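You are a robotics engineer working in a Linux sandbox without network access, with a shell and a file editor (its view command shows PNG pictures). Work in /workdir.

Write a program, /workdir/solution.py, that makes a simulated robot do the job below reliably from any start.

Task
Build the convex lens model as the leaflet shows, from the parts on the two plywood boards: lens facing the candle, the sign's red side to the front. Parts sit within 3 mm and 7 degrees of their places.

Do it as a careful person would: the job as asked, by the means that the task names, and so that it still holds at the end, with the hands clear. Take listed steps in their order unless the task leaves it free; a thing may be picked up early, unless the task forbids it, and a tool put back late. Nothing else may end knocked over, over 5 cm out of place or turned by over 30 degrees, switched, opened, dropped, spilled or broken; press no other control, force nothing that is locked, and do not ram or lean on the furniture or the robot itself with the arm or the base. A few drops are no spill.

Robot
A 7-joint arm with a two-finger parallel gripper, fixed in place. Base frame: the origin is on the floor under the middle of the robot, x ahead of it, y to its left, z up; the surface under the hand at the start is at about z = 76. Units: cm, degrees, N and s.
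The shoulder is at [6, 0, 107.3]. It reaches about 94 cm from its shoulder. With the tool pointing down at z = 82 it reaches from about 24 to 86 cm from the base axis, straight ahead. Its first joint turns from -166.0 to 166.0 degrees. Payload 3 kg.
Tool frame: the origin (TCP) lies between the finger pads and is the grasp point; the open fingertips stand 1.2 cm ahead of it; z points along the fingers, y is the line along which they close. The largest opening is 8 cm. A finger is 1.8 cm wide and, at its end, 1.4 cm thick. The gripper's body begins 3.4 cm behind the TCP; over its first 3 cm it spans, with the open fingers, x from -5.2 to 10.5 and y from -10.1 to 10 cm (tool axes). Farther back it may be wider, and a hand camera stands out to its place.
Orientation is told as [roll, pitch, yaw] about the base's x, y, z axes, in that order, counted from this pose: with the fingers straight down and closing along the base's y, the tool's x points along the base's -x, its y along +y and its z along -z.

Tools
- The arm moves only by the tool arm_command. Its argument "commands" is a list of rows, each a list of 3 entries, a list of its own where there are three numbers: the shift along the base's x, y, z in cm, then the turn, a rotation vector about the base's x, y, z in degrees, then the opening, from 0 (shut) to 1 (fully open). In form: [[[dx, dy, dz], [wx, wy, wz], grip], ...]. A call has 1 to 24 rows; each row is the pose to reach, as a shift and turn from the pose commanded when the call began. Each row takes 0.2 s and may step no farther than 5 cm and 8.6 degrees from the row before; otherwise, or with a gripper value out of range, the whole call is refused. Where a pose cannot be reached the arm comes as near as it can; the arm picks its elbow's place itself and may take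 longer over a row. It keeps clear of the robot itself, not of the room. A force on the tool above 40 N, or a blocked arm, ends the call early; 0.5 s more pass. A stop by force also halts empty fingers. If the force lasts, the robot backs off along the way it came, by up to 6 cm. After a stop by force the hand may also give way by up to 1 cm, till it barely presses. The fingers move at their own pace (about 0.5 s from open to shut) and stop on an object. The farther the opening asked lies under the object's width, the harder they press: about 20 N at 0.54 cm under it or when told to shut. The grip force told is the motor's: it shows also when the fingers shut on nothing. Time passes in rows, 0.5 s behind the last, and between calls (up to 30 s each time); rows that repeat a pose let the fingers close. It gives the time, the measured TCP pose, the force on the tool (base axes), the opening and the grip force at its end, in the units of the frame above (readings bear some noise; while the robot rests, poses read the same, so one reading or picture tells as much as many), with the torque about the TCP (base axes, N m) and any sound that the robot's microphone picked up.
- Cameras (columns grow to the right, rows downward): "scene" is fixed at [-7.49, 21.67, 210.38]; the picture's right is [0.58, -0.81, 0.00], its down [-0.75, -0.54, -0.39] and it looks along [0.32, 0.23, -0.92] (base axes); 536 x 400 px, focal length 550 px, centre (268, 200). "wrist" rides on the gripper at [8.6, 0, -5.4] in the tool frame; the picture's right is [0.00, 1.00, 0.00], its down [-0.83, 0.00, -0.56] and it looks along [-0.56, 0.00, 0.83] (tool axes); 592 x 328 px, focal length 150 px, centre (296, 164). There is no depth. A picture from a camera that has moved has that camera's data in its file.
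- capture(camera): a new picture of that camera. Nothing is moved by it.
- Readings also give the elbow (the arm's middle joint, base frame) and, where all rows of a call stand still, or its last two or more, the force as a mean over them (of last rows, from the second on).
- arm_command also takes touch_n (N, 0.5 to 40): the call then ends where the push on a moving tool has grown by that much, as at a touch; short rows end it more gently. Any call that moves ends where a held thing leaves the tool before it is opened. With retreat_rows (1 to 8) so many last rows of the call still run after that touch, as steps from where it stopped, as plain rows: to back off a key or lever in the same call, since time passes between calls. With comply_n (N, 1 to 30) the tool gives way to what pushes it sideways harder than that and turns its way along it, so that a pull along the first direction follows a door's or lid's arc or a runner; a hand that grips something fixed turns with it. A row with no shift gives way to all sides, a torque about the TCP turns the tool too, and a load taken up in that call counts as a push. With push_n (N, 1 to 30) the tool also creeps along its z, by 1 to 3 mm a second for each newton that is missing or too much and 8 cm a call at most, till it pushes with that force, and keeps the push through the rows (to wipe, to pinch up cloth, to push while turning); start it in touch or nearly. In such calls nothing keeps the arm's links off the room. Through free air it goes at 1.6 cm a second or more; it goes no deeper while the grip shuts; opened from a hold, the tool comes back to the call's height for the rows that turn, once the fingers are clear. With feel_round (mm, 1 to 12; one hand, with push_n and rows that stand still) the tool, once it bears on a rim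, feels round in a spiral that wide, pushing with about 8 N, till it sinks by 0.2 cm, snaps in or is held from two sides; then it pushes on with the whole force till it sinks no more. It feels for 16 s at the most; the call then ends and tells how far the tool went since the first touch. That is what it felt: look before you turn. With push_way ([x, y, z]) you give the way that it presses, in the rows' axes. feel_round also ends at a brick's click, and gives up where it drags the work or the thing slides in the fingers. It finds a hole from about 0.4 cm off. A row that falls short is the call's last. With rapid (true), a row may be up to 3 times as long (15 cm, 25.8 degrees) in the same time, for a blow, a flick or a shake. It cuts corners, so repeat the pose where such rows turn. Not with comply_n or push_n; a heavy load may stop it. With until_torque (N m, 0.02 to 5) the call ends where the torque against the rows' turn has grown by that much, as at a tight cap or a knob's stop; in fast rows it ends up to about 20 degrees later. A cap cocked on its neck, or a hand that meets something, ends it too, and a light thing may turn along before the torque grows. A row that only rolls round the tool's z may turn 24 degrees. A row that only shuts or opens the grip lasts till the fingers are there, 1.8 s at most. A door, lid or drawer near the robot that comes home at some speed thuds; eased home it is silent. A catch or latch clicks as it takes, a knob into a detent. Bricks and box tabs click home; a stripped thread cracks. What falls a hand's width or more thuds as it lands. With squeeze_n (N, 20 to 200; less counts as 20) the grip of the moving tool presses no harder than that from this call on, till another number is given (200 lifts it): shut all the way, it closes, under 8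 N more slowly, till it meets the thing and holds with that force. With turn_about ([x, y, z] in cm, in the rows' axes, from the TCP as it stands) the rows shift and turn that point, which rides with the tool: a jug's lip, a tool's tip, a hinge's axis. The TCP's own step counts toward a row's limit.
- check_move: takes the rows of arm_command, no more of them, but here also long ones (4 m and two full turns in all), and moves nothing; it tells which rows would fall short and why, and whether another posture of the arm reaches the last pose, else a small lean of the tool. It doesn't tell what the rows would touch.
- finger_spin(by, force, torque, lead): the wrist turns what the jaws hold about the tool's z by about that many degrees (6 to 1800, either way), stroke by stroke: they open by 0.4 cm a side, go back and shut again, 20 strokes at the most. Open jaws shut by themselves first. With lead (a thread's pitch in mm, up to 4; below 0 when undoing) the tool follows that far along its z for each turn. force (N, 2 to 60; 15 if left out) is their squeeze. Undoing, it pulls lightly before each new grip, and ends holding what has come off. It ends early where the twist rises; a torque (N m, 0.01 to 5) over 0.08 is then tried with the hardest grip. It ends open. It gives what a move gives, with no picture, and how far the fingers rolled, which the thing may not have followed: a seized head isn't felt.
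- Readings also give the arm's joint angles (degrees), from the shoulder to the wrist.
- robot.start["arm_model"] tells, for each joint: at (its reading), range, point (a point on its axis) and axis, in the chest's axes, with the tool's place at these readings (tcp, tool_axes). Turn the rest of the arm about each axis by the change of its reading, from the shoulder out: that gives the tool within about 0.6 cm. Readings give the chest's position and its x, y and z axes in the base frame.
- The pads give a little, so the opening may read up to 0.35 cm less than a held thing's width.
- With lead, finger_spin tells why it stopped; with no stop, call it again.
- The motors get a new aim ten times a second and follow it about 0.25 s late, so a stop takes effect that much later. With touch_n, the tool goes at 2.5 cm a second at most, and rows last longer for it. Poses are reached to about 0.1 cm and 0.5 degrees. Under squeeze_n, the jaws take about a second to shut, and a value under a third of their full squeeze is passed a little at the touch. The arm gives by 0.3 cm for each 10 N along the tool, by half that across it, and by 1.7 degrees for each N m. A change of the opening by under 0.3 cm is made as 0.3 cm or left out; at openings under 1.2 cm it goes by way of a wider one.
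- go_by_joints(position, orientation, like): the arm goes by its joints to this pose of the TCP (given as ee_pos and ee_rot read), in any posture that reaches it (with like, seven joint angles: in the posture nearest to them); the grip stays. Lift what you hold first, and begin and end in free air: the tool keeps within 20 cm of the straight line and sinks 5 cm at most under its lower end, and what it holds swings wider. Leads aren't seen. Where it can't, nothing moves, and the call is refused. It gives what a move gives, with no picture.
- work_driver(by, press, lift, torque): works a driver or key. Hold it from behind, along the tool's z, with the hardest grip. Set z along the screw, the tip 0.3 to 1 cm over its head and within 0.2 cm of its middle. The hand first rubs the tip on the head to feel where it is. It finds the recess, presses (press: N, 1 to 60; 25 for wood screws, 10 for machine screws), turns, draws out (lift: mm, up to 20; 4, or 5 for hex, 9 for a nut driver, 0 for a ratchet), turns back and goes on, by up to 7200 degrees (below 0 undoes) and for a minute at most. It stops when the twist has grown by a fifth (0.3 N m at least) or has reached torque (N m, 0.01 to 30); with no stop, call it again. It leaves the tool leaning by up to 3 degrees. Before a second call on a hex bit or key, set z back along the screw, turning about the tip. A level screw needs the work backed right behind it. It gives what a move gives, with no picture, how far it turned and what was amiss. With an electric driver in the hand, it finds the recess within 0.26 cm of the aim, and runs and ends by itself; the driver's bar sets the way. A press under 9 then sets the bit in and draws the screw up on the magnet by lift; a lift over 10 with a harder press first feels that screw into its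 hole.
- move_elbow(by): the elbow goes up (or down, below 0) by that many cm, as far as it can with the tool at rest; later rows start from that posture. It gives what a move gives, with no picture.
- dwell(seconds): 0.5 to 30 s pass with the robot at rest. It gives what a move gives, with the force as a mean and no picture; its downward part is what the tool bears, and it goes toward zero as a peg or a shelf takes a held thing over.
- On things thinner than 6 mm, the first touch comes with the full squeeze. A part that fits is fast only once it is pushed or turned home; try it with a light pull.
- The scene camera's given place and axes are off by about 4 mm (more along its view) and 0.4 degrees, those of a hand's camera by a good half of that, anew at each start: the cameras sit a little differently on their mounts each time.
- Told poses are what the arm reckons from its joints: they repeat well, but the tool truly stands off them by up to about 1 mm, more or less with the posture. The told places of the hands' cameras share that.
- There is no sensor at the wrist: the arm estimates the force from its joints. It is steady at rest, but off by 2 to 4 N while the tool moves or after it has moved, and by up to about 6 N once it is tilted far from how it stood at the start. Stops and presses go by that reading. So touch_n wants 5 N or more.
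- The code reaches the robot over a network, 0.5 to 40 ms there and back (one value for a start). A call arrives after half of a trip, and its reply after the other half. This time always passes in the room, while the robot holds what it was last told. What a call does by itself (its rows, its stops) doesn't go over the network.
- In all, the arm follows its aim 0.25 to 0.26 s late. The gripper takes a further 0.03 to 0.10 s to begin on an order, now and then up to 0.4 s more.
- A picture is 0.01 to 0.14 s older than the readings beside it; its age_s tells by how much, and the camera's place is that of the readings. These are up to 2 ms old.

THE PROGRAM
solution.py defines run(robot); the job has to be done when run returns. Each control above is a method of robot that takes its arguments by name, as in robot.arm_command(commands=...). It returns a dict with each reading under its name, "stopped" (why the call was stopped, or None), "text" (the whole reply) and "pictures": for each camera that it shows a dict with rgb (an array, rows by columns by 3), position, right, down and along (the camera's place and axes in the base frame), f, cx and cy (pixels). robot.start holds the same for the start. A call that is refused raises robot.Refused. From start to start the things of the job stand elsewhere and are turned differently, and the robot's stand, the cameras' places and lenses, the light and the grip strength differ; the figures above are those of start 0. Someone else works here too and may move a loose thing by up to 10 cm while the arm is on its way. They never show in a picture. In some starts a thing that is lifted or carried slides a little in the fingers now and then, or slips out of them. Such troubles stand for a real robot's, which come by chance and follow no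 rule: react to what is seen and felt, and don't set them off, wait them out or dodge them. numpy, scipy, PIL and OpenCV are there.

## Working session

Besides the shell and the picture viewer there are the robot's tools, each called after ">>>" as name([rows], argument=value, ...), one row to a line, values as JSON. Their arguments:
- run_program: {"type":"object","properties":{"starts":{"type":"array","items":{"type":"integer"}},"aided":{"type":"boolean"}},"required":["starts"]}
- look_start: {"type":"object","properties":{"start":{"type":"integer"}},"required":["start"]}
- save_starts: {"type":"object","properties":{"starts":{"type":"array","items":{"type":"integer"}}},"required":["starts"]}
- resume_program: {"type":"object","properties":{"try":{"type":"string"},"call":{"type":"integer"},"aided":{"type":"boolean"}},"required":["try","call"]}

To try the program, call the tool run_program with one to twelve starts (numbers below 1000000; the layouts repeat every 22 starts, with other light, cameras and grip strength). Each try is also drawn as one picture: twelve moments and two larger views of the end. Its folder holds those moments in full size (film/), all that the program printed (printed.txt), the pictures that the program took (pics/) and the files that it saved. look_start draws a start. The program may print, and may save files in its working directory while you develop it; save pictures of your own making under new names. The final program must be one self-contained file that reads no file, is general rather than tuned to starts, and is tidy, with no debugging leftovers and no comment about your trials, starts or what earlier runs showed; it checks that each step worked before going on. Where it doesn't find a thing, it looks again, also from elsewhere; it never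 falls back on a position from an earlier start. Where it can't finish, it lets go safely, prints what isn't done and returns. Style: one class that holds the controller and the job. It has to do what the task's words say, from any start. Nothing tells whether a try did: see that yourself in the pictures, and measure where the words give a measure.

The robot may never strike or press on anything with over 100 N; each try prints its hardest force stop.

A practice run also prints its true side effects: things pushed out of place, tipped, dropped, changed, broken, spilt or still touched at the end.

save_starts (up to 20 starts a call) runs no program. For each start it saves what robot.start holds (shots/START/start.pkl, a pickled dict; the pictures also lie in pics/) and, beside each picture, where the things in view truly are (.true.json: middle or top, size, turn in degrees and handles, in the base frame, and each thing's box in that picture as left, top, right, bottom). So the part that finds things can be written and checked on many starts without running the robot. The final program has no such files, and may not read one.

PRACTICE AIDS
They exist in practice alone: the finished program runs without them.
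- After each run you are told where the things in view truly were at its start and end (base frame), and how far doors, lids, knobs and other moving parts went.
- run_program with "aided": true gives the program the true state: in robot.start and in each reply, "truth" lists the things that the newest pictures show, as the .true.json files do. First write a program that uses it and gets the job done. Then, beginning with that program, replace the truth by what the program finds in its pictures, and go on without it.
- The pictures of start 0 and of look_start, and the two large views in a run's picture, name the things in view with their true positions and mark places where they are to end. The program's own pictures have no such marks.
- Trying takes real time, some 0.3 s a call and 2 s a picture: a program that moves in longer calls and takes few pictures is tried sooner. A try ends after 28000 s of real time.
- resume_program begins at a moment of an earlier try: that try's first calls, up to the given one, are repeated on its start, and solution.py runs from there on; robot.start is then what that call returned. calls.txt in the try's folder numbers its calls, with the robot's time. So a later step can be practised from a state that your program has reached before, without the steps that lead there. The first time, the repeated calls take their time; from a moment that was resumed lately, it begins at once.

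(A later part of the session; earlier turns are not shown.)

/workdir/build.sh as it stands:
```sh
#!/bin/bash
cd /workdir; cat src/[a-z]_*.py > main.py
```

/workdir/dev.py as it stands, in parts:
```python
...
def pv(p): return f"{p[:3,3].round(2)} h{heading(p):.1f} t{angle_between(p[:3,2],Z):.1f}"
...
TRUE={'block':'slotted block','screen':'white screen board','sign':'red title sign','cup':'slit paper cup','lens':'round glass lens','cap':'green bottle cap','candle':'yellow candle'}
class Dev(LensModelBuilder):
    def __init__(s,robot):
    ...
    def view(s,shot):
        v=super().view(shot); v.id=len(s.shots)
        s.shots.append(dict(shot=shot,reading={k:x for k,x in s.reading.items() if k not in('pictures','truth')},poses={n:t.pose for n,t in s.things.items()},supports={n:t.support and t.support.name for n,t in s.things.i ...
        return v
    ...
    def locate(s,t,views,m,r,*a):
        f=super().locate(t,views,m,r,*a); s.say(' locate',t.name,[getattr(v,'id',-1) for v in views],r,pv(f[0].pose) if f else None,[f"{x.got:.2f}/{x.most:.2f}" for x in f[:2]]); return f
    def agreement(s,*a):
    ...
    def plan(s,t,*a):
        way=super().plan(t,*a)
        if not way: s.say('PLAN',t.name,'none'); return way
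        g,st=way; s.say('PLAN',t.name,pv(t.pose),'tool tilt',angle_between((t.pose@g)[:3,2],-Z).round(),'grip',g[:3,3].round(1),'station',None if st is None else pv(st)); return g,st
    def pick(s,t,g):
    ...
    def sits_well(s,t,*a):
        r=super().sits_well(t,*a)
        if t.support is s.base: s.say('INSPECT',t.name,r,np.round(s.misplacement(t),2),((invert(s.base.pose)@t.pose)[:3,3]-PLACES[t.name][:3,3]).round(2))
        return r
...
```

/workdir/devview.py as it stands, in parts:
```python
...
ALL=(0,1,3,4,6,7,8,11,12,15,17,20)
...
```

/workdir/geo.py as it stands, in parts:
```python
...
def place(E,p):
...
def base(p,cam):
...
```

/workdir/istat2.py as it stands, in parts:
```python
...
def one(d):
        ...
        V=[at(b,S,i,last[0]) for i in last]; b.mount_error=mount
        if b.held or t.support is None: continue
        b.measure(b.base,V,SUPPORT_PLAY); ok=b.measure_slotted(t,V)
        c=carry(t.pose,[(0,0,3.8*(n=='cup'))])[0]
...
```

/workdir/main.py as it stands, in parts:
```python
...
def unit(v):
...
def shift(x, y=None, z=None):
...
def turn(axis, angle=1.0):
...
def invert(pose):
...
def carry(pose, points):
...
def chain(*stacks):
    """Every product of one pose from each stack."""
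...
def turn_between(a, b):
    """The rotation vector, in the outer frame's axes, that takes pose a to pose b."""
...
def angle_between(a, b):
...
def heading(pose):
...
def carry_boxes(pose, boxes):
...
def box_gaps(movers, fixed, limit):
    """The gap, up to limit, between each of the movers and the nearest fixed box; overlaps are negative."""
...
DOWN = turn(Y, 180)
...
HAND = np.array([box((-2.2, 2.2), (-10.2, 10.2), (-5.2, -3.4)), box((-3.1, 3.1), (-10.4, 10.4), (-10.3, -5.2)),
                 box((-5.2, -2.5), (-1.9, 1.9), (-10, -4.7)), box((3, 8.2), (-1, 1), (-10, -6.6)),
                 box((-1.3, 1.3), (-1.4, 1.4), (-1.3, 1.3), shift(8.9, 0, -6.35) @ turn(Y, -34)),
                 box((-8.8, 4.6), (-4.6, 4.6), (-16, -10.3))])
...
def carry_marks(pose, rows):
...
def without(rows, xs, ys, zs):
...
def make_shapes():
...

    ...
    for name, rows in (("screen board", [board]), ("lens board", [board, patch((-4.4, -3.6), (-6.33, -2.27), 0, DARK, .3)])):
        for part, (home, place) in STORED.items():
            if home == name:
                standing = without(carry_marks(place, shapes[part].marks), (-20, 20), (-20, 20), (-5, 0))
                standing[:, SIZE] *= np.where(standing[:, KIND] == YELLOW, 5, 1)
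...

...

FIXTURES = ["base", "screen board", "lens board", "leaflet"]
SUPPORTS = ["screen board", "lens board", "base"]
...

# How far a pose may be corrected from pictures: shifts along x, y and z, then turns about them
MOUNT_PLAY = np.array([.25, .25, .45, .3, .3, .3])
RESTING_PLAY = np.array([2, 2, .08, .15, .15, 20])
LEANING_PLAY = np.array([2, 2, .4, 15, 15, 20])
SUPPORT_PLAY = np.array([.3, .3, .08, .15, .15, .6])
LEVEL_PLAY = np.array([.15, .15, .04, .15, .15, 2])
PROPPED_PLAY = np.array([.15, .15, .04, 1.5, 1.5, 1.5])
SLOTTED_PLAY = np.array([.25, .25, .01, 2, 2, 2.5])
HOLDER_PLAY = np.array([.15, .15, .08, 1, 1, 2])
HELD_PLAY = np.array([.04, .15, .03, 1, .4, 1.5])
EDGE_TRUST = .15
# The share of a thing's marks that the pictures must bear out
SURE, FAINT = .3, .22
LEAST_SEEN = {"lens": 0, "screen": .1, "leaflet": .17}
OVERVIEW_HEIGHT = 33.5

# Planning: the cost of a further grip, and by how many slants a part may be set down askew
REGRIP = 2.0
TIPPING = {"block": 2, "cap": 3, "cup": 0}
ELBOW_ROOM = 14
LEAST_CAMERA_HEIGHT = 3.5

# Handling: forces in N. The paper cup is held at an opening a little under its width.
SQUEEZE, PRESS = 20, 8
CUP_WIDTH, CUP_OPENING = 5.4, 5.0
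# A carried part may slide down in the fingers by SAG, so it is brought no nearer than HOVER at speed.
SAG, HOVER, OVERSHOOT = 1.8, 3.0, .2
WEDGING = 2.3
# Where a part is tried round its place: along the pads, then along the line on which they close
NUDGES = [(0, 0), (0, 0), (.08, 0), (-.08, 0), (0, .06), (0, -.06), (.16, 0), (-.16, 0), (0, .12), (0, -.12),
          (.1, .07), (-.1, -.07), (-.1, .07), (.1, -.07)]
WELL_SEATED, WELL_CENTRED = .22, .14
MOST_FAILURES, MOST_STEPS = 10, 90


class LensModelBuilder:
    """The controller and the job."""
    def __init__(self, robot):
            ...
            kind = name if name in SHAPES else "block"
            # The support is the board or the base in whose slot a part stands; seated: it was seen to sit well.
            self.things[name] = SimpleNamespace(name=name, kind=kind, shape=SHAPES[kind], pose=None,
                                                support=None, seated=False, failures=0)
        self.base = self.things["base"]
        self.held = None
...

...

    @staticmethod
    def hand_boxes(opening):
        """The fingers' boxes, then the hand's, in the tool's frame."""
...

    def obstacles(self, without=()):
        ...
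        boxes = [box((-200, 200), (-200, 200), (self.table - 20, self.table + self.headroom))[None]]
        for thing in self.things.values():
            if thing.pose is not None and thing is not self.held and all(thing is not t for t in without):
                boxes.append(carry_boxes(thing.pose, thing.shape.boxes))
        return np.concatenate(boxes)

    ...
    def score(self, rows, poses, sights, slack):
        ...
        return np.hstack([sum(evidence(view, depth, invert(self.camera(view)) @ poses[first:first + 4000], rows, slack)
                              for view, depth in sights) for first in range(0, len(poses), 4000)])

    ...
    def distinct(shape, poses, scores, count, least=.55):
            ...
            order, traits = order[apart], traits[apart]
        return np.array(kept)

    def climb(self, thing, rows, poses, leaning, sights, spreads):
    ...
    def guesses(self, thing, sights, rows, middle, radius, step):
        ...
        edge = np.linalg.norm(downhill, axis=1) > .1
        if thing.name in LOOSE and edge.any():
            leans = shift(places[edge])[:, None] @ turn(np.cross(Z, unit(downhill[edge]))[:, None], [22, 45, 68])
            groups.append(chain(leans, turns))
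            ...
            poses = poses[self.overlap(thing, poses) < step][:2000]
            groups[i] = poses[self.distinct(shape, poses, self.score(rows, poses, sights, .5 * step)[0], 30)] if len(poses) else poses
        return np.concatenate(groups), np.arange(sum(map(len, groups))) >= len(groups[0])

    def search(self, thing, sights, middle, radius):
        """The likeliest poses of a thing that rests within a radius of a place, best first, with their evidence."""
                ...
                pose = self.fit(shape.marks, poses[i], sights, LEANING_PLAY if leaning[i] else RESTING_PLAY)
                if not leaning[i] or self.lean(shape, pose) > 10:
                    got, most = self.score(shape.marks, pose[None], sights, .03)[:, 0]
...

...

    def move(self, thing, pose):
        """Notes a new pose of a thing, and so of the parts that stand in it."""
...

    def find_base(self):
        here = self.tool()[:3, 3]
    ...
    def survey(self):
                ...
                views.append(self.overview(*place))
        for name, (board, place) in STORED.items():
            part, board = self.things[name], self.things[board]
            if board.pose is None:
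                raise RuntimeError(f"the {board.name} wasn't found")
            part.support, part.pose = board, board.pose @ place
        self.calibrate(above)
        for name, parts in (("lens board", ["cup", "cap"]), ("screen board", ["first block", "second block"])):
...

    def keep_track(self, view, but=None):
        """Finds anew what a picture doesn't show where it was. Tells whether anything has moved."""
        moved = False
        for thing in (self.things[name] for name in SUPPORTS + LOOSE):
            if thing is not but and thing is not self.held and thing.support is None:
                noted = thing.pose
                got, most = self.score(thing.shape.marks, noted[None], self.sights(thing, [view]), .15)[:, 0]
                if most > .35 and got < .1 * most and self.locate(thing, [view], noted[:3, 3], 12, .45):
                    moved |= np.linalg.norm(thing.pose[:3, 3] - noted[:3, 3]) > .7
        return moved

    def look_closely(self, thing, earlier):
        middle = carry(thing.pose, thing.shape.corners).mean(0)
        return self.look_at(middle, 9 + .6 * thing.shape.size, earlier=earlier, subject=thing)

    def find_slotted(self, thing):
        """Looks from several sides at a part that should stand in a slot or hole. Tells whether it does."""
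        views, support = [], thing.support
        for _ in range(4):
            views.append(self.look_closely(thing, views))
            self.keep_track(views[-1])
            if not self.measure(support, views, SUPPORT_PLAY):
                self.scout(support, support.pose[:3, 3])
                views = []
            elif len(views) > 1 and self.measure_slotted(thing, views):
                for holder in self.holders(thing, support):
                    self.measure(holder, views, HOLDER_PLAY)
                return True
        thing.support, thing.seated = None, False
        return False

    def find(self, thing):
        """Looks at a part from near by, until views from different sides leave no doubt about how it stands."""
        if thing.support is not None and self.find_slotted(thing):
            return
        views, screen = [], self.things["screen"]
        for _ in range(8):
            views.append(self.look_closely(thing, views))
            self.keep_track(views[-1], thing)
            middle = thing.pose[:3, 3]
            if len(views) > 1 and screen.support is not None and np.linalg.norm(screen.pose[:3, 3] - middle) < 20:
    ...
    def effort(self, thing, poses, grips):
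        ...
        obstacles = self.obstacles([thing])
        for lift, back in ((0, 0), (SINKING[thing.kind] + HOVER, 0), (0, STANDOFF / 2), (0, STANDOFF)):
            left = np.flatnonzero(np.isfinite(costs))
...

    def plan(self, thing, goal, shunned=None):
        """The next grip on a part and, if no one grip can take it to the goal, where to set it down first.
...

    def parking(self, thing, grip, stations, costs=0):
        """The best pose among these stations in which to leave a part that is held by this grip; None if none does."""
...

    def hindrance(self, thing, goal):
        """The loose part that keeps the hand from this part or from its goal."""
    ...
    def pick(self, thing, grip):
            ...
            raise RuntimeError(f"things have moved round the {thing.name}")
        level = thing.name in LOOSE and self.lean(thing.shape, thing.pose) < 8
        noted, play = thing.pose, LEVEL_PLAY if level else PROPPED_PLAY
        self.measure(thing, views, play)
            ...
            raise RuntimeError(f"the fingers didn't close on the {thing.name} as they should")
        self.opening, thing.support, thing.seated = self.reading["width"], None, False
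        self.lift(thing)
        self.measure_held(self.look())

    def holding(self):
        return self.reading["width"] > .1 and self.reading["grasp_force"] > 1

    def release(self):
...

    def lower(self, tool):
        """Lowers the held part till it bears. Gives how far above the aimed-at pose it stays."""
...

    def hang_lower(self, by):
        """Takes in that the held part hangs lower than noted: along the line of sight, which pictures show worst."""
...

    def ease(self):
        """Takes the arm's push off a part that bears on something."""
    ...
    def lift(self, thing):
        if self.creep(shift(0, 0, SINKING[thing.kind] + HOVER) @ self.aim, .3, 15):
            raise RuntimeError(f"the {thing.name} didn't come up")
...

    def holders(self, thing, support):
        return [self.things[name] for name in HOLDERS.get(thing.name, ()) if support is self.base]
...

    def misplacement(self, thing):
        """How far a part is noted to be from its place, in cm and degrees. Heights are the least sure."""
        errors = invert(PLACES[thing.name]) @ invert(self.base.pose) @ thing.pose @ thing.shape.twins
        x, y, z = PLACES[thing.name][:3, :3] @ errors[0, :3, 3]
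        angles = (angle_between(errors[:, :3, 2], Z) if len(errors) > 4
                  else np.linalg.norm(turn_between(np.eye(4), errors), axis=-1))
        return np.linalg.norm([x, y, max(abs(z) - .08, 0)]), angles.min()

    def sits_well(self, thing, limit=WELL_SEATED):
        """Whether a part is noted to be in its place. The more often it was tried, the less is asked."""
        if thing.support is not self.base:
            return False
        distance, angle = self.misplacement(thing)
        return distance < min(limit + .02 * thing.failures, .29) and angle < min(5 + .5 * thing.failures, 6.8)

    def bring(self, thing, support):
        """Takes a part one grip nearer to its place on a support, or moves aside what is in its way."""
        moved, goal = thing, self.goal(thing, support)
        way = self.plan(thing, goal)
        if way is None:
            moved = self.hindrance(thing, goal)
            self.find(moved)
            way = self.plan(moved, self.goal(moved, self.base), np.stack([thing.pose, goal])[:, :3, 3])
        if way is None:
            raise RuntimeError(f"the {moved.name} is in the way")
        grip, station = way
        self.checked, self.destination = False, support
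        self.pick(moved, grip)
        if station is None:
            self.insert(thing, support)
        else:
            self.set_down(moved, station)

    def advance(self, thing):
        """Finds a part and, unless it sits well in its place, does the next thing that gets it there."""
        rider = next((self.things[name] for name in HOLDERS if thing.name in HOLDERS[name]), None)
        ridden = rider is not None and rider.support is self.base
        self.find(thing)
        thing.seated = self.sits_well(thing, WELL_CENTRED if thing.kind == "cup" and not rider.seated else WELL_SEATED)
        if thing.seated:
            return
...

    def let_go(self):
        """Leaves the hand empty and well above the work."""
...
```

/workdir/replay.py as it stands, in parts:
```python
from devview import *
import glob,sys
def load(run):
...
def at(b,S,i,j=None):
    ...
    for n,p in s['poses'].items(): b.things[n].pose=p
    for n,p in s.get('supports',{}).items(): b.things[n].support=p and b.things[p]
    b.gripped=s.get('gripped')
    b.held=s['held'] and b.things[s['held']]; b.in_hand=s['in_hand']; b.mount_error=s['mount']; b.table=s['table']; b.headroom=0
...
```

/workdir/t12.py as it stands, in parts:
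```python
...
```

```bash
cd /workdir && python3 - <<'P'
import re
def sub(f,a,b):
    s=open(f).read(); assert a in s,(f,a); open(f,'w').write(s.replace(a,b,1))
f='src/b_shapes.py'
s=open(f).read()
a=s.index('FIXTURES = [')
s=s[:a]+'''def make_seat(support, place, depth=1.2):
    """A slot or hole that takes a part: what it belongs to, the part's pose there, and how deep the part sinks in."""
    return SimpleNamespace(support=support, place=place, depth=depth)


def make_grips(name, *families):
    """Tool poses in a part's frame, with their costs. A family has its sides, its slants and the depths of its grips."""
    poses, costs, rows, closings = [], [], [], []
    for sides, most_slant, depths in families:
        slants, sides = np.arange(-most_slant, most_slant + 1, 10), chain(sides)
        for side, depth in product(sides, depths):
            poses.append(side @ turn(Y, slants) @ shift(0, 0, depth) @ DOWN)
            costs.append(np.abs(slants) / 120 + .15 * (depth - depths[0]) + np.linalg.norm(side[:2, 3]) / 8)
            rows.append(np.full(len(slants), len(rows)))
        closings.extend(chain(SHAPES[name].twins, sides, turn(Z, [0, 180]))[:, :3, 1])
    poses = np.concatenate(poses)
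    room = box_gaps(carry_boxes(poses, HAND), SHAPES[name].boxes, 1).min(-1)
    return SimpleNamespace(poses=poses, costs=np.where(room > .3, np.concatenate(costs), np.inf),
                           rows=np.concatenate(rows), closings=np.unique(np.round(closings, 6) + 0, axis=0))


FIXTURES = ["base", "screen board", "lens board", "leaflet"]
SUPPORTS = ["screen board", "lens board", "base"]
# The parts in the leaflet's order, those that lie about freely, and those that stand in other parts
PARTS = ["first block", "second block", "screen", "cup", "lens", "cap", "candle", "sign"]
LOOSE = ["first block", "second block", "cup", "cap"]
HOLDERS = {"screen": ["first block", "second block"], "lens": ["cup"], "candle": ["cap"]}
# Where parts are kept on their boards, where they go on the base, and where they can be left to be gripped anew
STORED = {"screen": make_seat("screen board", shift(0, 6, 4.55)),
          "sign": make_seat("screen board", shift(0, .5, 1.3)),
          "lens": make_seat("lens board", shift(-4, -4.3, 1.3) @ turn(Y, 90)),
          "candle": make_seat("lens board", shift(5, -5, 2.4))}
TARGETS = {"first block": make_seat("base", shift(-15, 3.4, .7), .9),
           "second block": make_seat("base", shift(-15, -3.4, .7), .9),
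           "screen": make_seat("base", shift(-15, 0, 6.4) @ turn(Z, 90), 1.6),
           "cup": make_seat("base", shift(-.52, 0, 0) @ turn(Z, 90), 1.15),
           "lens": make_seat("base", shift(-.52, 0, 8.3) @ turn(Y, 90), 1.3),
           "cap": make_seat("base", shift(14, 0, .3), .6),
           "candle": make_seat("base", shift(14, 0, 3.3), 1.5),
           "sign": make_seat("base", shift(6.6, -5, 1.4), 1.1)}
SPARE_SEATS = {name: [seat] for name, seat in STORED.items()}
SPARE_SEATS["sign"] = [make_seat("screen board", shift(0, 6, height) @ flip @ turn(Y, tip))
                       for height, tip in ((1.3, 0), (3.3, 90), (3.3, -90)) for flip in turn(Z, [0, 180])]
# Flat spots where a part can be set down
SPOTS = {"base": [(-8.5, -3), (-8.5, 3), (7, 2.5), (7, -1.5)], "screen board": [(-5.5, -5.5), (0, -5.5), (5.5, -5.5)],
         "lens board": [(-5, 4), (0, 3), (5, 4), (.5, -4)]}

SHAPES = make_shapes()
GRIPS = {"block": make_grips("block", ([np.eye(4), turn(Z, 90), turn(X, 90)], 180, (.85, 1.1, 1.3))),
         "screen": make_grips("screen", (shift([0, -2.3, 2.3, -4.5, 4.5], 0, 3), 60, (0, .8, 1.6, 2.2))),
         "sign": make_grips("sign", (chain(shift([0, -3, 3], 0, .3), turn(Z, [0, 180])), 50, (0, .5, 1.1, 1.6))),
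         "cup": make_grips("cup", (shift(0, 0, 7) @ turn(Z, np.arange(0, 180, 15)), 60, (0,))),
         "lens": make_grips("lens", (turn(X, 90), 0, (.8, 1.1))),
         "cap": make_grips("cap", (np.eye(4), 130, (.6, 1.1, 1.35))),
         "candle": make_grips("candle", (shift(0, 0, 1.5), 60, (0, .7, 1.3)))}


'''
s=s.replace('''        for part, (home, place) in STORED.items():
            if home == name:
                standing = without(carry_marks(place, shapes[part].marks)''','''        for part, seat in STORED.items():
            if seat.support == name:
                standing = without(carry_marks(seat.place, shapes[part].marks)''')
open(f,'w').write(s)

open('src/b_x.py','w').write('''# How far a pose may be corrected from pictures: shifts along x, y and z, then turns about them
MOUNT_PLAY = np.array([.25, .25, .45, .3, .3, .3])
RESTING_PLAY = np.array([2, 2, .08, .15, .15, 20])
LEANING_PLAY = np.array([2, 2, .4, 15, 15, 20])
SUPPORT_PLAY = np.array([.3, .3, .08, .15, .15, .6])
LEVEL_PLAY = np.array([.15, .15, .04, .15, .15, 2])
PROPPED_PLAY = np.array([.15, .15, .04, 1.5, 1.5, 1.5])
SLOT_PLAY = np.array([.25, .25, .01, 2, 2, 2.5])
POCKET_PLAY = np.array([.25, .25, .01, .1, .1, 2.5])
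HOLDER_PLAY = np.array([.12, .12, .01, .1, .1, 2])
HELD_PLAY = np.array([.04, .15, .03, 1, .4, 1.5])
EDGE_TRUST = .15
# The share of a thing's marks that the pictures must bear out
SURE, FAINT = .3, .22
LEAST_SEEN = {"lens": .1, "screen": .1, "leaflet": .17}
OVERVIEW_HEIGHT = 33.5

# Planning: the cost of a further grip, and by how many slants a part may be set down askew
REGRIP = 2.0
TIPPING = {"block": 2, "cap": 3}
ELBOW_ROOM = 14
LEAST_CAMERA_HEIGHT = 3.5

# Handling: forces in N. The paper cup is held at an opening a little under its width.
SQUEEZE, PRESS = 20, 8
CUP_WIDTH, CUP_OPENING = 5.4, 4.95
# A carried part may slide down in the fingers by SAG, so it is brought no nearer to its place than HOVER at speed.
SAG, HOVER, OVERSHOOT = 1.8, 4.5, .2
WEDGING = 2.3
# Where a part is tried round its place: along the pads, then along the line on which they close
NUDGES = [(0, 0), (0, 0), (.08, 0), (-.08, 0), (0, .06), (0, -.06), (.16, 0), (-.16, 0), (0, .12), (0, -.12)]
WELL_SEATED, WELL_CENTRED = .2, .14
MOST_FAILURES, MOST_STEPS = 12, 120


''')

sub('src/c_arm.py','''            # The support is the board or the base in whose slot a part stands; seated: it was seen to sit well.
            self.things[name] = SimpleNamespace(name=name, kind=kind, shape=SHAPES[kind], pose=None,
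                                                support=None, seated=False, failures=0)
''','''            self.things[name] = SimpleNamespace(name=name, kind=kind, shape=SHAPES[kind], pose=None,
                                                seat=None, done=False, failures=0)
''')
sub('src/e_find.py','if thing.name in LOOSE and edge.any():','if thing.name in PARTS and edge.any():')
sub('src/e_find.py','[22, 45, 68])','[11, 22, 45, 68])')
sub('src/e_find.py','self.lean(shape, pose) > 10','self.lean(shape, pose) > 7')
s=open('src/e_find.py').read()
a=s.index('    def search(self'); b=s.index('    @staticmethod\n    def lean(')
s=s[:a]+'''    def resting_poses(self, thing, sights, middle, radius):
        """The likeliest poses of a thing that rests within a radius of a place, and whether it leans in them."""
        shape, step = thing.shape, .42 * thing.shape.size ** .6
        rows = self.thinned(shape.marks, 70)
        poses, leaning = self.guesses(thing, sights, rows, middle, radius, step)
        if not len(poses):
            return
        poses, scores = self.climb(thing, rows, poses, leaning, sights, step * np.array([.5, .3]))
        more, more_leaning = self.guesses(thing, sights, rows, poses[scores.argmax(), :3, 3], 1.1 * step, step / 2)
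        poses, leaning = np.concatenate([poses, more]), np.concatenate([leaning, more_leaning])
        poses, scores = self.climb(thing, rows, poses, leaning, sights, step * np.array([.35, .25, .15, .1]))
        for group in (np.flatnonzero(~leaning), np.flatnonzero(leaning)):
            for i in group[self.distinct(shape, poses[group], scores[group], 5)]:
                pose = self.fit(shape.marks, poses[i], sights, LEANING_PLAY if leaning[i] else RESTING_PLAY)
                if not leaning[i] or self.lean(shape, pose) > 7:
                    yield pose, leaning[i]

    def holders(self, thing, seat):
        return [self.things[name] for name in HOLDERS.get(thing.name, ()) if seat is TARGETS[thing.name]]

    def goal(self, thing, seat):
        """A part's pose in a seat, given how the parts that hold it there have come to stand."""
        support, offsets = self.things[seat.support], []
        for holder in self.holders(thing, seat):
            top = (0, 0, holder.shape.corners[:, 2].max(), 1)
            offsets.append((holder.pose - support.pose @ TARGETS[holder.name].place) @ top)
        return shift(np.mean(offsets or [np.zeros(4)], 0)[:3] * (1, 1, 0)) @ support.pose @ seat.place

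    @staticmethod
    def foot(thing, pose):
        corners = carry(pose, thing.shape.corners)
        return corners[corners[:, 2] < corners[:, 2].min() + 1].mean(0)

    def leanings(self, thing, pose, most):
        """The pose of a tall part in its slot or hole, then others in which it leans by up to so many degrees."""
        foot = self.foot(thing, pose) + .5 * Z
        ways = GRIPS[thing.kind].closings @ pose[:3, :3].T
        axes = unit(np.cross(Z, ways[np.abs(ways[:, 2]) < .5]))
        poses = chain(shift(foot), turn(axes[:, None], np.arange(1., 12)), shift(-foot), pose)
        return np.concatenate([pose[None], poses[self.lean(thing.shape, poses) < most]])

    def seated_pose(self, thing, seat, pose, sights):
        """The best pose near this one for a part in a seat: at the bottom or stuck part way, and perhaps leaning."""
        if thing.name in STORED:
            poses, play = self.leanings(thing, pose, 7.5), SLOT_PLAY
        else:
            poses, play = shift(pose[:3, 3]) @ turn(Z, heading(pose)), POCKET_PLAY
        poses = chain(shift(0, 0, self.goal(thing, seat)[2, 3] - pose[2, 3] + np.array([0, .45, .9])), poses)
        got, most = self.score(thing.shape.marks, poses, sights, .1)
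        best = (got - most * (.7 + .25 * np.abs(poses[:, 2, 3] - poses[0, 2, 3]))).argmax()
        return self.fit(thing.shape.marks, poses[best], sights, play, reach=.45)

    def open_seats(self, thing):
        """The seats that a part could stand in now."""
        seats = [table[thing.name] for table in (TARGETS, STORED) if thing.name in table]
        seats += SPARE_SEATS["sign"] if thing.name == "sign" else []
        return [seat for seat in seats if all(h.seat is TARGETS[h.name] for h in self.holders(thing, seat))]

    def search(self, thing, sights, middle, radius):
        """The likeliest poses of a thing near a place, best first, with their evidence."""
        found = [SimpleNamespace(pose=pose, seat=None, doubt=.05 * leaning)
                 for pose, leaning in self.resting_poses(thing, sights, middle, radius)]
        for seat in self.open_seats(thing):
            goal = self.goal(thing, seat)
            if np.linalg.norm((goal[:3, 3] - middle)[:2]) < radius:
                found.append(SimpleNamespace(pose=self.seated_pose(thing, seat, goal, sights), seat=seat, doubt=-.05))
        for f in found:
            got, f.most = self.score(thing.shape.marks, f.pose[None], sights, .03)[:, 0]
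            f.got = got - f.doubt * f.most
        poses = np.reshape([f.pose for f in found], (-1, 4, 4))
        return [found[i] for i in self.distinct(thing.shape, poses, np.array([f.got for f in found]), 6)]

'''+s[b:]
s=s.replace("        return np.array(kept)\n","        return np.array(kept, int)\n")
s=s.replace('''self.score(rows, poses, sights, .5 * step)[0], 30)] if len(poses) else poses''','''self.score(rows, poses, sights, .5 * step)[0], 30)]''')
s=s.replace('''for view, depth in sights) for first in range(0, len(poses), 4000)])''','''for view, depth in sights) for first in range(0, max(len(poses), 1), 4000)])''')
open('src/e_find.py','w').write(s)

f='src/f_survey.py'
s=open(f).read()
a=s.index('    def move(self'); b=s.index('    def find_base(')
s=s[:a]+'''    def refuted(self, thing, view):
        """Whether a picture shows enough of a thing's noted place to tell that it isn't there."""
        got, most = self.score(thing.shape.marks, thing.pose[None], self.sights(thing, [view]), .15)[:, 0]
        return most > .35 and got < .1 * most

    def move(self, thing, pose):
        """Notes a new pose of a thing, and so of the parts that stand in it."""
        for part in self.things.values():
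            if part.seat and part.seat.support == thing.name:
                part.pose = pose @ invert(thing.pose) @ part.pose
        thing.pose = pose

    def locate(self, thing, views, middle, radius, least=SURE):
        """Searches pictures for a thing and notes its pose, if it is there. Gives the likeliest poses."""
        found = self.search(thing, self.sights(thing, views), middle, radius)
        if not found or found[0].got < least * max(found[0].most, .5 * len(views)):
            return []
        self.move(thing, found[0].pose)
        thing.seat = found[0].seat
        return found

    def measure(self, thing, views, play=None, reach=.35):
        """Corrects the pose of a thing that is about where it is noted: within a play, or in its seat. Tells if it is."""
        sights = self.sights(thing, views)
        if play is None:
            pose = self.seated_pose(thing, thing.seat, thing.pose, sights)
        else:
            pose = self.fit(thing.shape.marks, thing.pose, sights, play, reach=reach)
        if self.agreement(thing, pose, sights) < LEAST_SEEN.get(thing.kind, SURE):
            return False
        self.move(thing, pose)
        return True

'''+s[b:]
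s=s.replace('''        for name, (board, place) in STORED.items():
            part, board = self.things[name], self.things[board]
            if board.pose is None:
                raise RuntimeError(f"the {board.name} wasn't found")
            part.support, part.pose = board, board.pose @ place
''','''        for name, seat in STORED.items():
            if self.things[seat.support].pose is None:
                raise RuntimeError(f"the {seat.support} wasn't found")
            part = self.things[name]
            part.seat, part.pose = seat, self.goal(part, seat)
''')
s=s.replace('''        for thing in self.things.values():
            if thing.support is board:
                self.measure_slotted(thing, views)
''','''        for name, seat in STORED.items():
            if seat.support == board.name:
                self.measure(self.things[name], views)
''')
a=s.index('    def keep_track(')
s=s[:a]+'''    def keep_track(self, view, but=None):
        """Finds anew what a picture doesn't show where it was. Tells whether anything has moved."""
        moved = False
        for thing in (self.things[name] for name in SUPPORTS + LOOSE):
            if thing is not but and thing is not self.held and thing.seat is None and self.refuted(thing, view):
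                noted = thing.pose[:3, 3]
                if self.locate(thing, [view], noted, 12, .45):
                    moved |= np.linalg.norm(thing.pose[:3, 3] - noted) > .7
        return moved

    def look_closely(self, thing, earlier):
        middle = carry(thing.pose, thing.shape.corners).mean(0)
        return self.look_at(middle, 9 + .6 * thing.shape.size, earlier=earlier, subject=thing)

    def find_seated(self, thing):
        """Looks from several sides at a part that should stand in its seat. Tells whether it does."""
        views, support = [], self.things[thing.seat.support]
        for _ in range(4):
            views.append(self.look_closely(thing, views))
            self.keep_track(views[-1])
            if not self.measure(support, views, SUPPORT_PLAY):
                self.scout(support, support.pose[:3, 3])
                views = []
            elif len(views) > 1 and self.measure(thing, views):
                for holder in self.holders(thing, thing.seat):
                    self.measure(holder, views, HOLDER_PLAY)
                return True
        thing.seat, thing.done = None, False
        return False

    def find(self, thing):
        """Looks at a part from near by, until views from different sides leave no doubt about how it stands."""
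        views, screen = [], self.things["screen"]
        for _ in range(8):
            if thing.seat and self.find_seated(thing):
                return
            views.append(self.look_closely(thing, views))
            self.keep_track(views[-1], thing)
            middle = thing.pose[:3, 3]
            if len(views) > 1 and screen.seat and np.linalg.norm(screen.pose[:3, 3] - middle) < 20:
                self.measure(screen, views)
            found = self.locate(thing, views, middle, 2.5) if len(views) > 1 else []
            if not found or self.agreement(thing, thing.pose, self.sights(thing, views[-1:])) < FAINT:
                views = views[-1:]
                if not self.locate(thing, views, middle, 12):
                    self.scout(thing, middle)
                    views = []
            elif len(found) == 1 or len(views) > 3 or found[0].got - found[1].got > .25 * found[0].got ** .5:
                if thing.seat is None:
                    return
        raise RuntimeError(f"the {thing.name} wasn't made out")

'''
open(f,'w').write(s)

f='src/g_plan.py'
s=open(f).read()
s=s.replace('(SINKING[thing.kind] + HOVER, 0)','(HOVER, 0)')
a=s.index('    def plan(self')
s=s[:a]+'''    def plan(self, thing, seat, shunned=None):
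        """The next grip on a part, and where that takes it: to the seat, else to a place for gripping it anew.

        With places to shun, the part is set down far from them in any case. Gives None if there is no way.
        """
        grips, goal = GRIPS[thing.kind], self.goal(thing, seat)
        if len(thing.shape.twins) > 4:
            up = thing.pose[2, :3]
            thing.pose = thing.pose @ turn(Z, np.degrees(np.arctan2(up[1], up[0])))
        # The closing fingers can tip the screen to any lean that its slot allows.
        starts = self.leanings(thing, thing.pose, 4.5) if thing.kind == "screen" and thing.seat else thing.pose[None]
        costs, twins = self.efforts(thing, np.concatenate([starts, goal[None]]))
        takes, leave = costs[:-1] + angle_between(starts[:, None, :3, 2], thing.pose[:3, 2]) / 8, costs[-1]
        take = takes.min(0) + .3 * thing.failures * self.random.random(len(leave))

        def grip(index):
            start = takes[:, index].argmin()
            return invert(thing.pose) @ starts[start] @ thing.shape.twins[twins[start, index]] @ grips.poses[index]

        direct = take + leave if shunned is None else np.full(1, np.inf)
        if direct.min() < 4:
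            return SimpleNamespace(grip=grip(direct.argmin()), seat=seat, pose=goal)

        seats = SPARE_SEATS.get(thing.name)
        stations = np.array([self.goal(thing, spare) for spare in seats]) if seats else self.waystations(thing)
        there, station_twins = self.efforts(thing, stations)
        # A squat part may be set down a little askew, and tips onto its face as the fingers open.
        skews = np.arange(-TIPPING.get(thing.kind, 0), TIPPING.get(thing.kind, 0) + 1)
        beside = np.clip(np.arange(len(take))[:, None] + skews, 0, len(take) - 1)
        alike = grips.rows[beside] == grips.rows[:, None]
        arrivals = there[:, beside] + np.where(alike, np.abs(skews) / (1 + skews.max()), np.inf)
        arrive = arrivals.min(-1)
        onward = (there + leave).min(1)
        onward = np.minimum(onward, REGRIP + (there + (arrive + onward[:, None]).min(0)).min(1))
        if shunned is not None:
            near = np.linalg.norm(stations[:, None, :2, 3] - shunned[:, :2], axis=-1).min(1) < ELBOW_ROOM
            onward = np.where(near, np.inf, np.minimum(onward, 10 + there.min(1)))
        total = take + arrive + onward[:, None] + REGRIP
        if direct.min() < total.min():
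            return SimpleNamespace(grip=grip(direct.argmin()), seat=seat, pose=goal)
        if np.isinf(total.min()):
            rough = self.rough_grip(thing) if np.isfinite(onward.min()) and not seats else None
            station = None if rough is None else self.parking(thing, rough, stations, onward)
            return None if station is None else SimpleNamespace(grip=rough, seat=None, pose=station)
        station, first = np.unravel_index(total.argmin(), total.shape)
        level = beside[first, arrivals[station, first].argmin()]
        tool = stations[station] @ thing.shape.twins[station_twins[station, level]] @ grips.poses[level]
        return SimpleNamespace(grip=grip(first), seat=seats and seats[station],
                               pose=self.rest(thing, tool @ invert(grip(first))))

'''+s[s.index('    def parking(self'):s.index('    def hindrance(')]+'''    def hindrance(self, thing, seat):
        """The loose part that keeps the hand from this part or from its seat."""
        others = [self.things[name] for name in LOOSE if name != thing.name and self.things[name].seat is None]
        for other in sorted(others, key=lambda t: np.linalg.norm(t.pose[:3, 3] - thing.pose[:3, 3])):
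            noted, other.pose = other.pose, None
            way = self.plan(thing, seat)
            other.pose = noted
            if way:
                return other
        raise RuntimeError(f"no grip takes the {thing.name} to its place")

'''
open(f,'w').write(s)

f='src/h_handle.py'
s=open(f).read()
s=s.replace('''        level = thing.name in LOOSE and self.lean(thing.shape, thing.pose) < 8
''','''        level = (thing.name in LOOSE or thing.seat is None) and self.lean(thing.shape, thing.pose) < 7
''')
s=s.replace('''self.opening, thing.support, thing.seated = self.reading["width"], None, False''','''self.opening, thing.seat, thing.done = self.reading["width"], None, False''')
s=s.replace('shift(0, 0, SINKING[thing.kind] + HOVER) @ self.aim','shift(0, 0, HOVER) @ self.aim')
a=s.index('    def hang_lower('); b=s.index('    def ease(')
s=s[:a]+s[b:]
s=s.replace('''        self.measure_held(self.look())
        sag = self.lower(self.rest(thing, self.tool() @ self.in_hand) @ invert(self.in_hand))
''','''        self.measure_held(self.look())
        tool = self.rest(thing, self.tool() @ self.in_hand) @ invert(self.in_hand)
        self.come_down(tool)
        sag = self.lower(tool)
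''')
s=s.replace('''    def lower(self, tool):''','''    def come_down(self, tool):
        """Brings the held part, ever more slowly, to a little above a pose. Tells whether it met something."""
        return self.creep(shift(0, 0, SAG + .4) @ tool) or self.creep(shift(0, 0, .5) @ tool, .2, PRESS)

    def lower(self, tool):''')
a=s.index('    def holders(')
s=s[:a]+'''    def insert(self, thing, seat):
        """Sets the held part into a seat. Where it bears on the rim, it is tried again a little aside."""
        def tool(height):
            return shift(0, 0, height) @ self.goal(thing, seat) @ twin @ invert(self.in_hand)

        def sight():
            view = self.look()
            self.measure_held(view)
            if not self.measure(support, [view], SUPPORT_PLAY) and self.keep_track(view):
                raise RuntimeError(f"things have moved round the {support.name}")
            for holder in self.holders(thing, seat):
                self.measure(holder, [view], HOLDER_PLAY)

        support, twins = self.things[seat.support], thing.shape.twins
        twin = twins[self.effort(thing, self.goal(thing, seat) @ twins, invert(self.in_hand)).argmin()]
        self.travel(tool(HOVER))
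        sight()
        if self.come_down(tool(seat.depth)):
            raise RuntimeError(f"the {thing.name} has slid in the fingers")
        across = unit(self.aim[:3, 1] * (1, 1, 0))
        for nudge in NUDGES:
            sight()
            self.settle(shift(nudge @ np.array([np.cross(across, Z), across])) @ tool(seat.depth + .2))
            left = self.lower(tool(0))
            if left < seat.depth - .25:
                self.ease()
                if seat is TARGETS["screen"]:
                    self.wedge()
                self.release()
                thing.seat = seat
                return
            if left > seat.depth + .2:
                break
            self.creep(shift(0, 0, .5) @ self.tool())
        raise RuntimeError(f"the {thing.name} doesn't go into its place")

    def recover(self, thing):
        """After a mishap: finds a part that slipped out, or feels how one hangs that is still held and puts it down."""
        self.command(self.aim[None], hold=3)
        if not self.holding():
            self.held, self.opening, thing.pose = None, 2.0, self.rest(thing, self.tool() @ self.in_hand)
            self.scout(thing, thing.pose[:3, 3])
            return
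        self.lift(thing)
        thing.pose = self.tool() @ self.in_hand
        station = self.parking(thing, invert(self.in_hand), self.waystations(thing))
        if station is None:
            raise RuntimeError(f"there is no room to put the {thing.name} down")
        if thing.name in LOOSE:
            self.set_down(thing, station)
            return
        slid = self.touch_down(thing, station) > .2
        self.lift(thing)
        if slid:
            self.find_in_hand(thing)
        else:
            seats = SPARE_SEATS[thing.name]
            poses = np.array([self.goal(thing, seat) for seat in seats])[:, None] @ thing.shape.twins
            self.destination = seats[self.effort(thing, poses, invert(self.in_hand)).min(1).argmin()]
        self.insert(thing, self.destination)

'''
open(f,'w').write(s)

f='src/i_job.py'
s=open(f).read()
a=s.index('    def misplacement('); b=s.index('    def let_go(')
s=s[:a]+'''    def misplacement(self, thing):
        """How far a part is noted to be from its place on the base, in cm and degrees."""
        errors = invert(self.base.pose @ TARGETS[thing.name].place) @ thing.pose @ thing.shape.twins
        angles = (angle_between(errors[:, :3, 2], Z) if len(errors) > 4
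                  else np.linalg.norm(turn_between(np.eye(4), errors), axis=-1))
        return np.linalg.norm(errors[0, :3, 3]), angles.min()

    def sits_well(self, thing, limit=WELL_SEATED):
        """Whether a part is noted to be in its place. The more often it was tried, the less is asked."""
        if thing.seat is not TARGETS[thing.name]:
            return False
        distance, angle = self.misplacement(thing)
        return distance < min(limit + .015 * thing.failures, .28) and angle < min(5 + .4 * thing.failures, 6.8)

    def bring(self, thing, seat):
        """Takes a part one grip nearer to a seat, or moves aside what is in its way."""
        moved, way = thing, self.plan(thing, seat)
        if way is None:
            moved = self.hindrance(thing, seat)
            self.find(moved)
            way = self.plan(moved, TARGETS[moved.name], np.stack([thing.pose, self.goal(thing, seat)])[:, :3, 3])
        if way is None:
            raise RuntimeError(f"the {moved.name} is in the way")
        self.checked, self.destination = False, way.seat
        self.pick(moved, way.grip)
        if way.seat is None:
            self.set_down(moved, way.pose)
        else:
            self.insert(moved, way.seat)

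    def advance(self, thing):
        """Finds a part and, unless it sits well in its place, does the next thing that gets it there."""
        target = TARGETS[thing.name]
        rider = next((self.things[name] for name in HOLDERS if thing.name in HOLDERS[name]), None)
        ridden = rider is not None and rider.seat is TARGETS[rider.name]
        self.find(thing)
        thing.done = self.sits_well(thing, WELL_CENTRED if thing.kind == "cup" and not ridden else WELL_SEATED)
        if thing.done:
            return
        thing.failures += thing.seat is target
        for holder in self.holders(thing, thing.seat):
            if not self.sits_well(holder, WELL_CENTRED + .04):
                holder.done = False
                return
        if ridden and self.find_seated(rider):
            self.bring(rider, STORED[rider.name])
        else:
            self.bring(thing, target)

    def check_model(self):
        """Looks the whole model over, and marks the parts that need a closer look."""
        facing, views = self.facing(), []
        for x, side in ((-10, (.5, -.6, 1)), (-10, (.5, .6, 1)), (6, (-.3, .6, 1)), (6, (0, -.7, 1))):
            views.append(self.look_at(carry(facing, [(x, 0, 3)])[0], 17, facing[:3, :3] @ side))
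        self.measure(self.base, views, SUPPORT_PLAY)
        for thing in (self.things[name] for name in PARTS):
            thing.done = self.measure(thing, views) and self.sits_well(thing, WELL_SEATED + .04)
        self.checked = True

    def assemble(self):
        """Works on the first part of the leaflet that isn't in its place, till all are and a last check agrees."""
        for _ in range(MOST_STEPS):
            thing = next((self.things[name] for name in PARTS if not self.things[name].done), None)
            if thing is None and self.checked:
                return
            if thing is None:
                self.check_model()
                continue
            if thing.failures > MOST_FAILURES:
                raise RuntimeError(f"the {thing.name} couldn't be set in its place")
            try:
                if self.held is None:
                    self.advance(thing)
                else:
                    self.recover(self.held)
            except (RuntimeError, self.robot.Refused) as trouble:
                self.report(trouble)
                thing.failures += 1

'''+s[b:].replace('.seated','.done')
open(f,'w').write(s)

s=open('dev.py').read()
s=s.replace("supports={n:t.support and t.support.name for n,t in s.things.items()}","seats={n:t.seat and ALL.index(next(x for x in ALL if x is t.seat)) for n,t in s.things.items()}")
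s=s.replace("class Dev(","ALL=[None]+list(TARGETS.values())+list(STORED.values())+SPARE_SEATS['sign']\nALL=[x if x is None else x for x in ALL]\ndef sid(seat): return next(i for i,x in enumerate(ALL) if x is seat)\nclass Dev(")
s=s.replace("t.seat and ALL.index(next(x for x in ALL if x is t.seat))","sid(t.seat)")
s=s.replace("g,st=way; s.say","g,st=way.grip,(None if way.seat is a[0] else way.pose); s.say").replace("return g,st","return way")
s=s.replace("if t.support is s.base:","if t.seat is TARGETS[t.name]:").replace("PLACES[t.name][:3,3]","TARGETS[t.name].place[:3,3]").replace(".seated",".done")
s=s.replace("pv(f[0].pose) if f else None,","pv(f[0].pose)+f' seat{sid(f[0].seat)}' if f else None,")
open('dev.py','w').write(s)
s=open('replay.py').read()
s=s.replace("    for n,p in s.get('supports',{}).items(): b.things[n].support=p and b.things[p]\n","""    for n,p in s.get('supports',{}).items(): b.things[n].seat=p and (TARGETS if p=='base' else STORED)[n]
    for n,p in s.get('seats',{}).items(): b.things[n].seat=ALL[p]
""").replace("import glob,sys","import glob,sys,time\nfrom dev import ALL,pv,dv")
open('replay.py','w').write(s)
P
sed -i "s/t.support is None/t.seat is None/; s/b.measure_slotted(t,V)/b.measure(t,V)/" istat2.py
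./build.sh; python3 -m pyflakes main.py 2>/dev/null; grep -n "support\b" main.py | grep -v "seat\.\|support\.\|support,\|support =\|(support" ; python3 istat2.py 024 025 026; cat > t11.py <<'P'
from replay import *
for run in ('025_start10','025_start6','026_start17','026_start20'):
    b,S=load(run); k=next(i for i,s in enumerate(S) if s['held'])-1
    at(b,S,k)
    for n in PARTS:
        t=b.things[n]; t0=time.time(); w=b.plan(t,TARGETS[n])
        print(n,w.grip[:3,3].round(1),angle_between((t.pose@w.grip)[:3,2],-Z).round(),'st' if w.seat is None else '',round(time.time()-t0,1),end=' | ')
        t.pose=b.goal(t,TARGETS[n]); t.seat=TARGETS[n]
    print()
P
python3 t11.py
```

```text
runs/026_start17 lens [211, 212] [-0.17  0.06 -0.  ]
runs/026_start17 cup [213, 214] [-0.19 -0.04  0.45]
runs/025_start12 screen [60, 61] [-0.17 -0.01 -0.  ]
runs/025_start12 screen [106, 107] [-0.23  0.02 -0.02]
runs/025_start12 lens [173, 174] [-0.17 -0.04 -0.  ]
runs/025_start12 lens [177, 178] [-0.26 -0.02  0.01]
block 56 err mean [-0.04 -0.01 -0.01  0.  ] sd [0.05 0.04 0.02 0.  ] max [0.14 0.11] ok 1.0
screen 27 err mean [-0.05 -0.02 -0.    0.35] sd [0.07 0.04 0.02 0.61] max [0.23 0.14] ok 1.0
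cup 28 err mean [-0.04  0.01  0.02  0.03] sd [0.05 0.04 0.08 0.01] max [0.19 0.1 ] ok 1.0
lens 19 err mean [-0.05  0.01 -0.    0.46] sd [0.08 0.05 0.   1.54] max [0.26 0.1 ] ok 1.0
cap 16 err mean [ 0.01 -0.01 -0.    0.  ] sd [0.04 0.04 0.03 0.  ] max [0.08 0.09] ok 1.0
candle 16 err mean [0.02 0.01 0.   0.44] sd [0.05 0.08 0.02 0.45] max [0.12 0.14] ok 1.0
sign 16 err mean [ 0.01 -0.02  0.02  0.26] sd [0.05 0.05 0.02 0.23] max [0.11 0.11] ok 1.0
mount 18 err mean [ 0.   -0.01  0.02  0.  ] sd [0.   0.01 0.01 0.  ] max [0.01 0.04] ok 1.0
first block [-0.8  0.   0.3] 20.0 st 2.0 | second block [-0.   0.   1.1] 0.0  0.0 | screen [ 3.3 -0.7  4.2] 40.0  0.1 | cup [-0. -0.  7.] 0.0  0.0 | lens [ 0.8 -0.8 -0. ] 45.0  0.0 | cap [ 1.3 -0.3  0. ] 15.0 st 2.1 | candle [-0.  -0.   1.5] 1.0  0.1 | Traceback (most recent call last):
  File "/workdir/t11.py", line 7, in <module>
    print(n,w.grip[:3,3].round(1),angle_between((t.pose@w.grip)[:3,2],-Z).round(),'st' if w.seat is None else '',round(time.time()-t0,1),end=' | ')
            ^^^^^^
AttributeError: 'NoneType' object has no attribute 'grip'
```

```bash
cd /workdir && grep "PLAN sign" runs/025_start10/log.txt | cut -c1-120; cat > t13.py <<'P'
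from replay import *
b,S=load('025_start10'); k=max(i for i,s in enumerate(S) if not s['held'] and s['supports']['sign']=='screen board')
at(b,S,k); t=b.things['sign']; G=GRIPS['sign']
tools=t.pose@G.poses
for lift in(0,2.6,4.1,4.5):
    p=shift(0,0,lift)@tools; pl=b.wrist(p[:,:3,3],p[:,:3,2])[0]; r=np.linalg.norm(pl-b.shoulder,axis=1); c=b.clearance(p,1.5,b.obstacles([t]),.5)
    ok=(c>0)&np.isfinite(G.costs)&(b.clearance(tools,1.5,b.obstacles([t]),.5)>0); print(lift,r[ok].min().round(1),np.isfinite(b.posture(p).strain[ok]).sum())
c,_=b.efforts(t,np.stack([t.pose,b.goal(t,TARGETS['sign'])])); print(np.isfinite(c).sum(1),np.isfinite(c.sum(0)).sum())
P
python3 t13.py;  python3 t12.py "[('026_start17',[211,212]),('026_start17',[213,214])]" cup 80 >/dev/null
```

```text
680 PLAN sign [14.58 81.99 79.  ] h-36.9 t0.0 tool tilt 30.0 grip [0.  0.  1.4] station None
0 68.6 26
2.6 68.3 26
4.1 68.1 22
4.5 68.1 22
[15 41] 6
```

View /workdir/v/a.png

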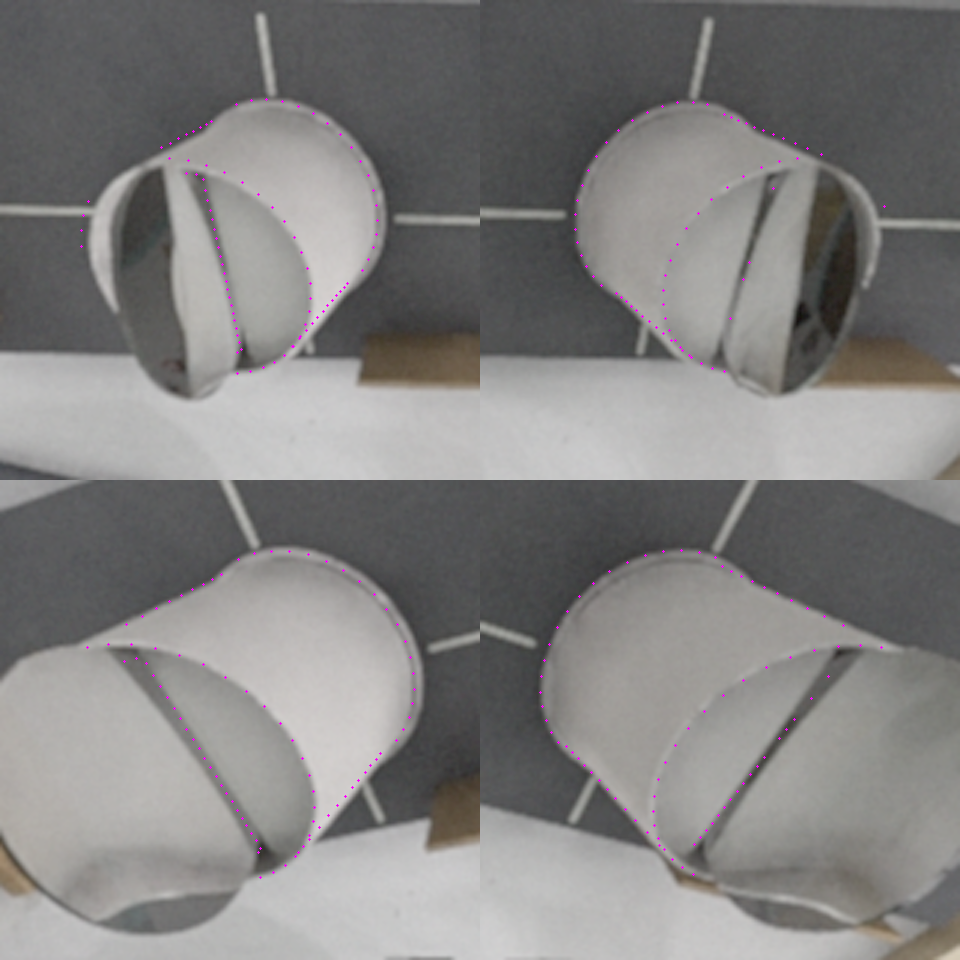

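```bash
cd /workdir && python3 - <<'P'
def sub(f,a,b):
    s=open(f).read(); assert a in s,(f,a); open(f,'w').write(s.replace(a,b,1))
sub('src/e_find.py','np.array([0, .45, .9])','seat.depth * np.array([0, .5, 1])')
sub('src/e_find.py','(.7 + .25 * np.abs','(.7 + .3 * np.abs')
P
./build.sh; cat > t13.py <<'P'
from replay import *
b,S=load('025_start10'); k=next(i for i,s in enumerate(S) if s['held'])-1
at(b,S,k)
for n in PARTS[:-1]:
    t=b.things[n]; t.pose=b.goal(t,TARGETS[n]); t.seat=TARGETS[n]
t=b.things['sign']; G=GRIPS['sign']; print(pv(t.pose))
c,_=b.efforts(t,np.stack([t.pose,b.goal(t,TARGETS['sign'])])); print(np.isfinite(c).sum(1),np.isfinite(c.sum(0)).sum())
sl=np.degrees(np.arctan2(G.poses[:,0,2],-G.poses[:,2,2]))
for i in np.flatnonzero(np.isfinite(c[0])): print(G.poses[i,:3,3].round(1),sl[i].round(),G.poses[i,0,0].round(1),c[:,i].round(1))
print(sorted({(sl[i].round(),np.sign(G.poses[i,0,0])) for i in np.flatnonzero(np.isfinite(c[1]))}))
P
python3 t13.py | sed 's/np.float64//g'
```

```text
[14.56 81.88 78.89] h-37.1 t2.7
[ 6 42] 0
[0.5 0.  1.3] -30.0 -0.9 [2.6 inf]
[0.8 0.  1.7] -30.0 -0.9 [2.6 inf]
[ 0.5 -0.   1.3] -30.0 0.9 [3.4 inf]
[ 1.  -0.   1.5] -40.0 0.8 [5.7 inf]
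[ 0.8 -0.   1.7] -30.0 0.9 [3.4 inf]
[ 3.2 -0.   0.8] -20.0 0.9 [2.7 inf]
[((-30.0), (-1.0)), ((-30.0), (1.0)), ((-20.0), (-1.0)), ((-20.0), (1.0)), ((-10.0), (-1.0)), ((-10.0), (1.0)), ((0.0), (-1.0)), ((-0.0), (1.0)), ((10.0), (1.0))]
```

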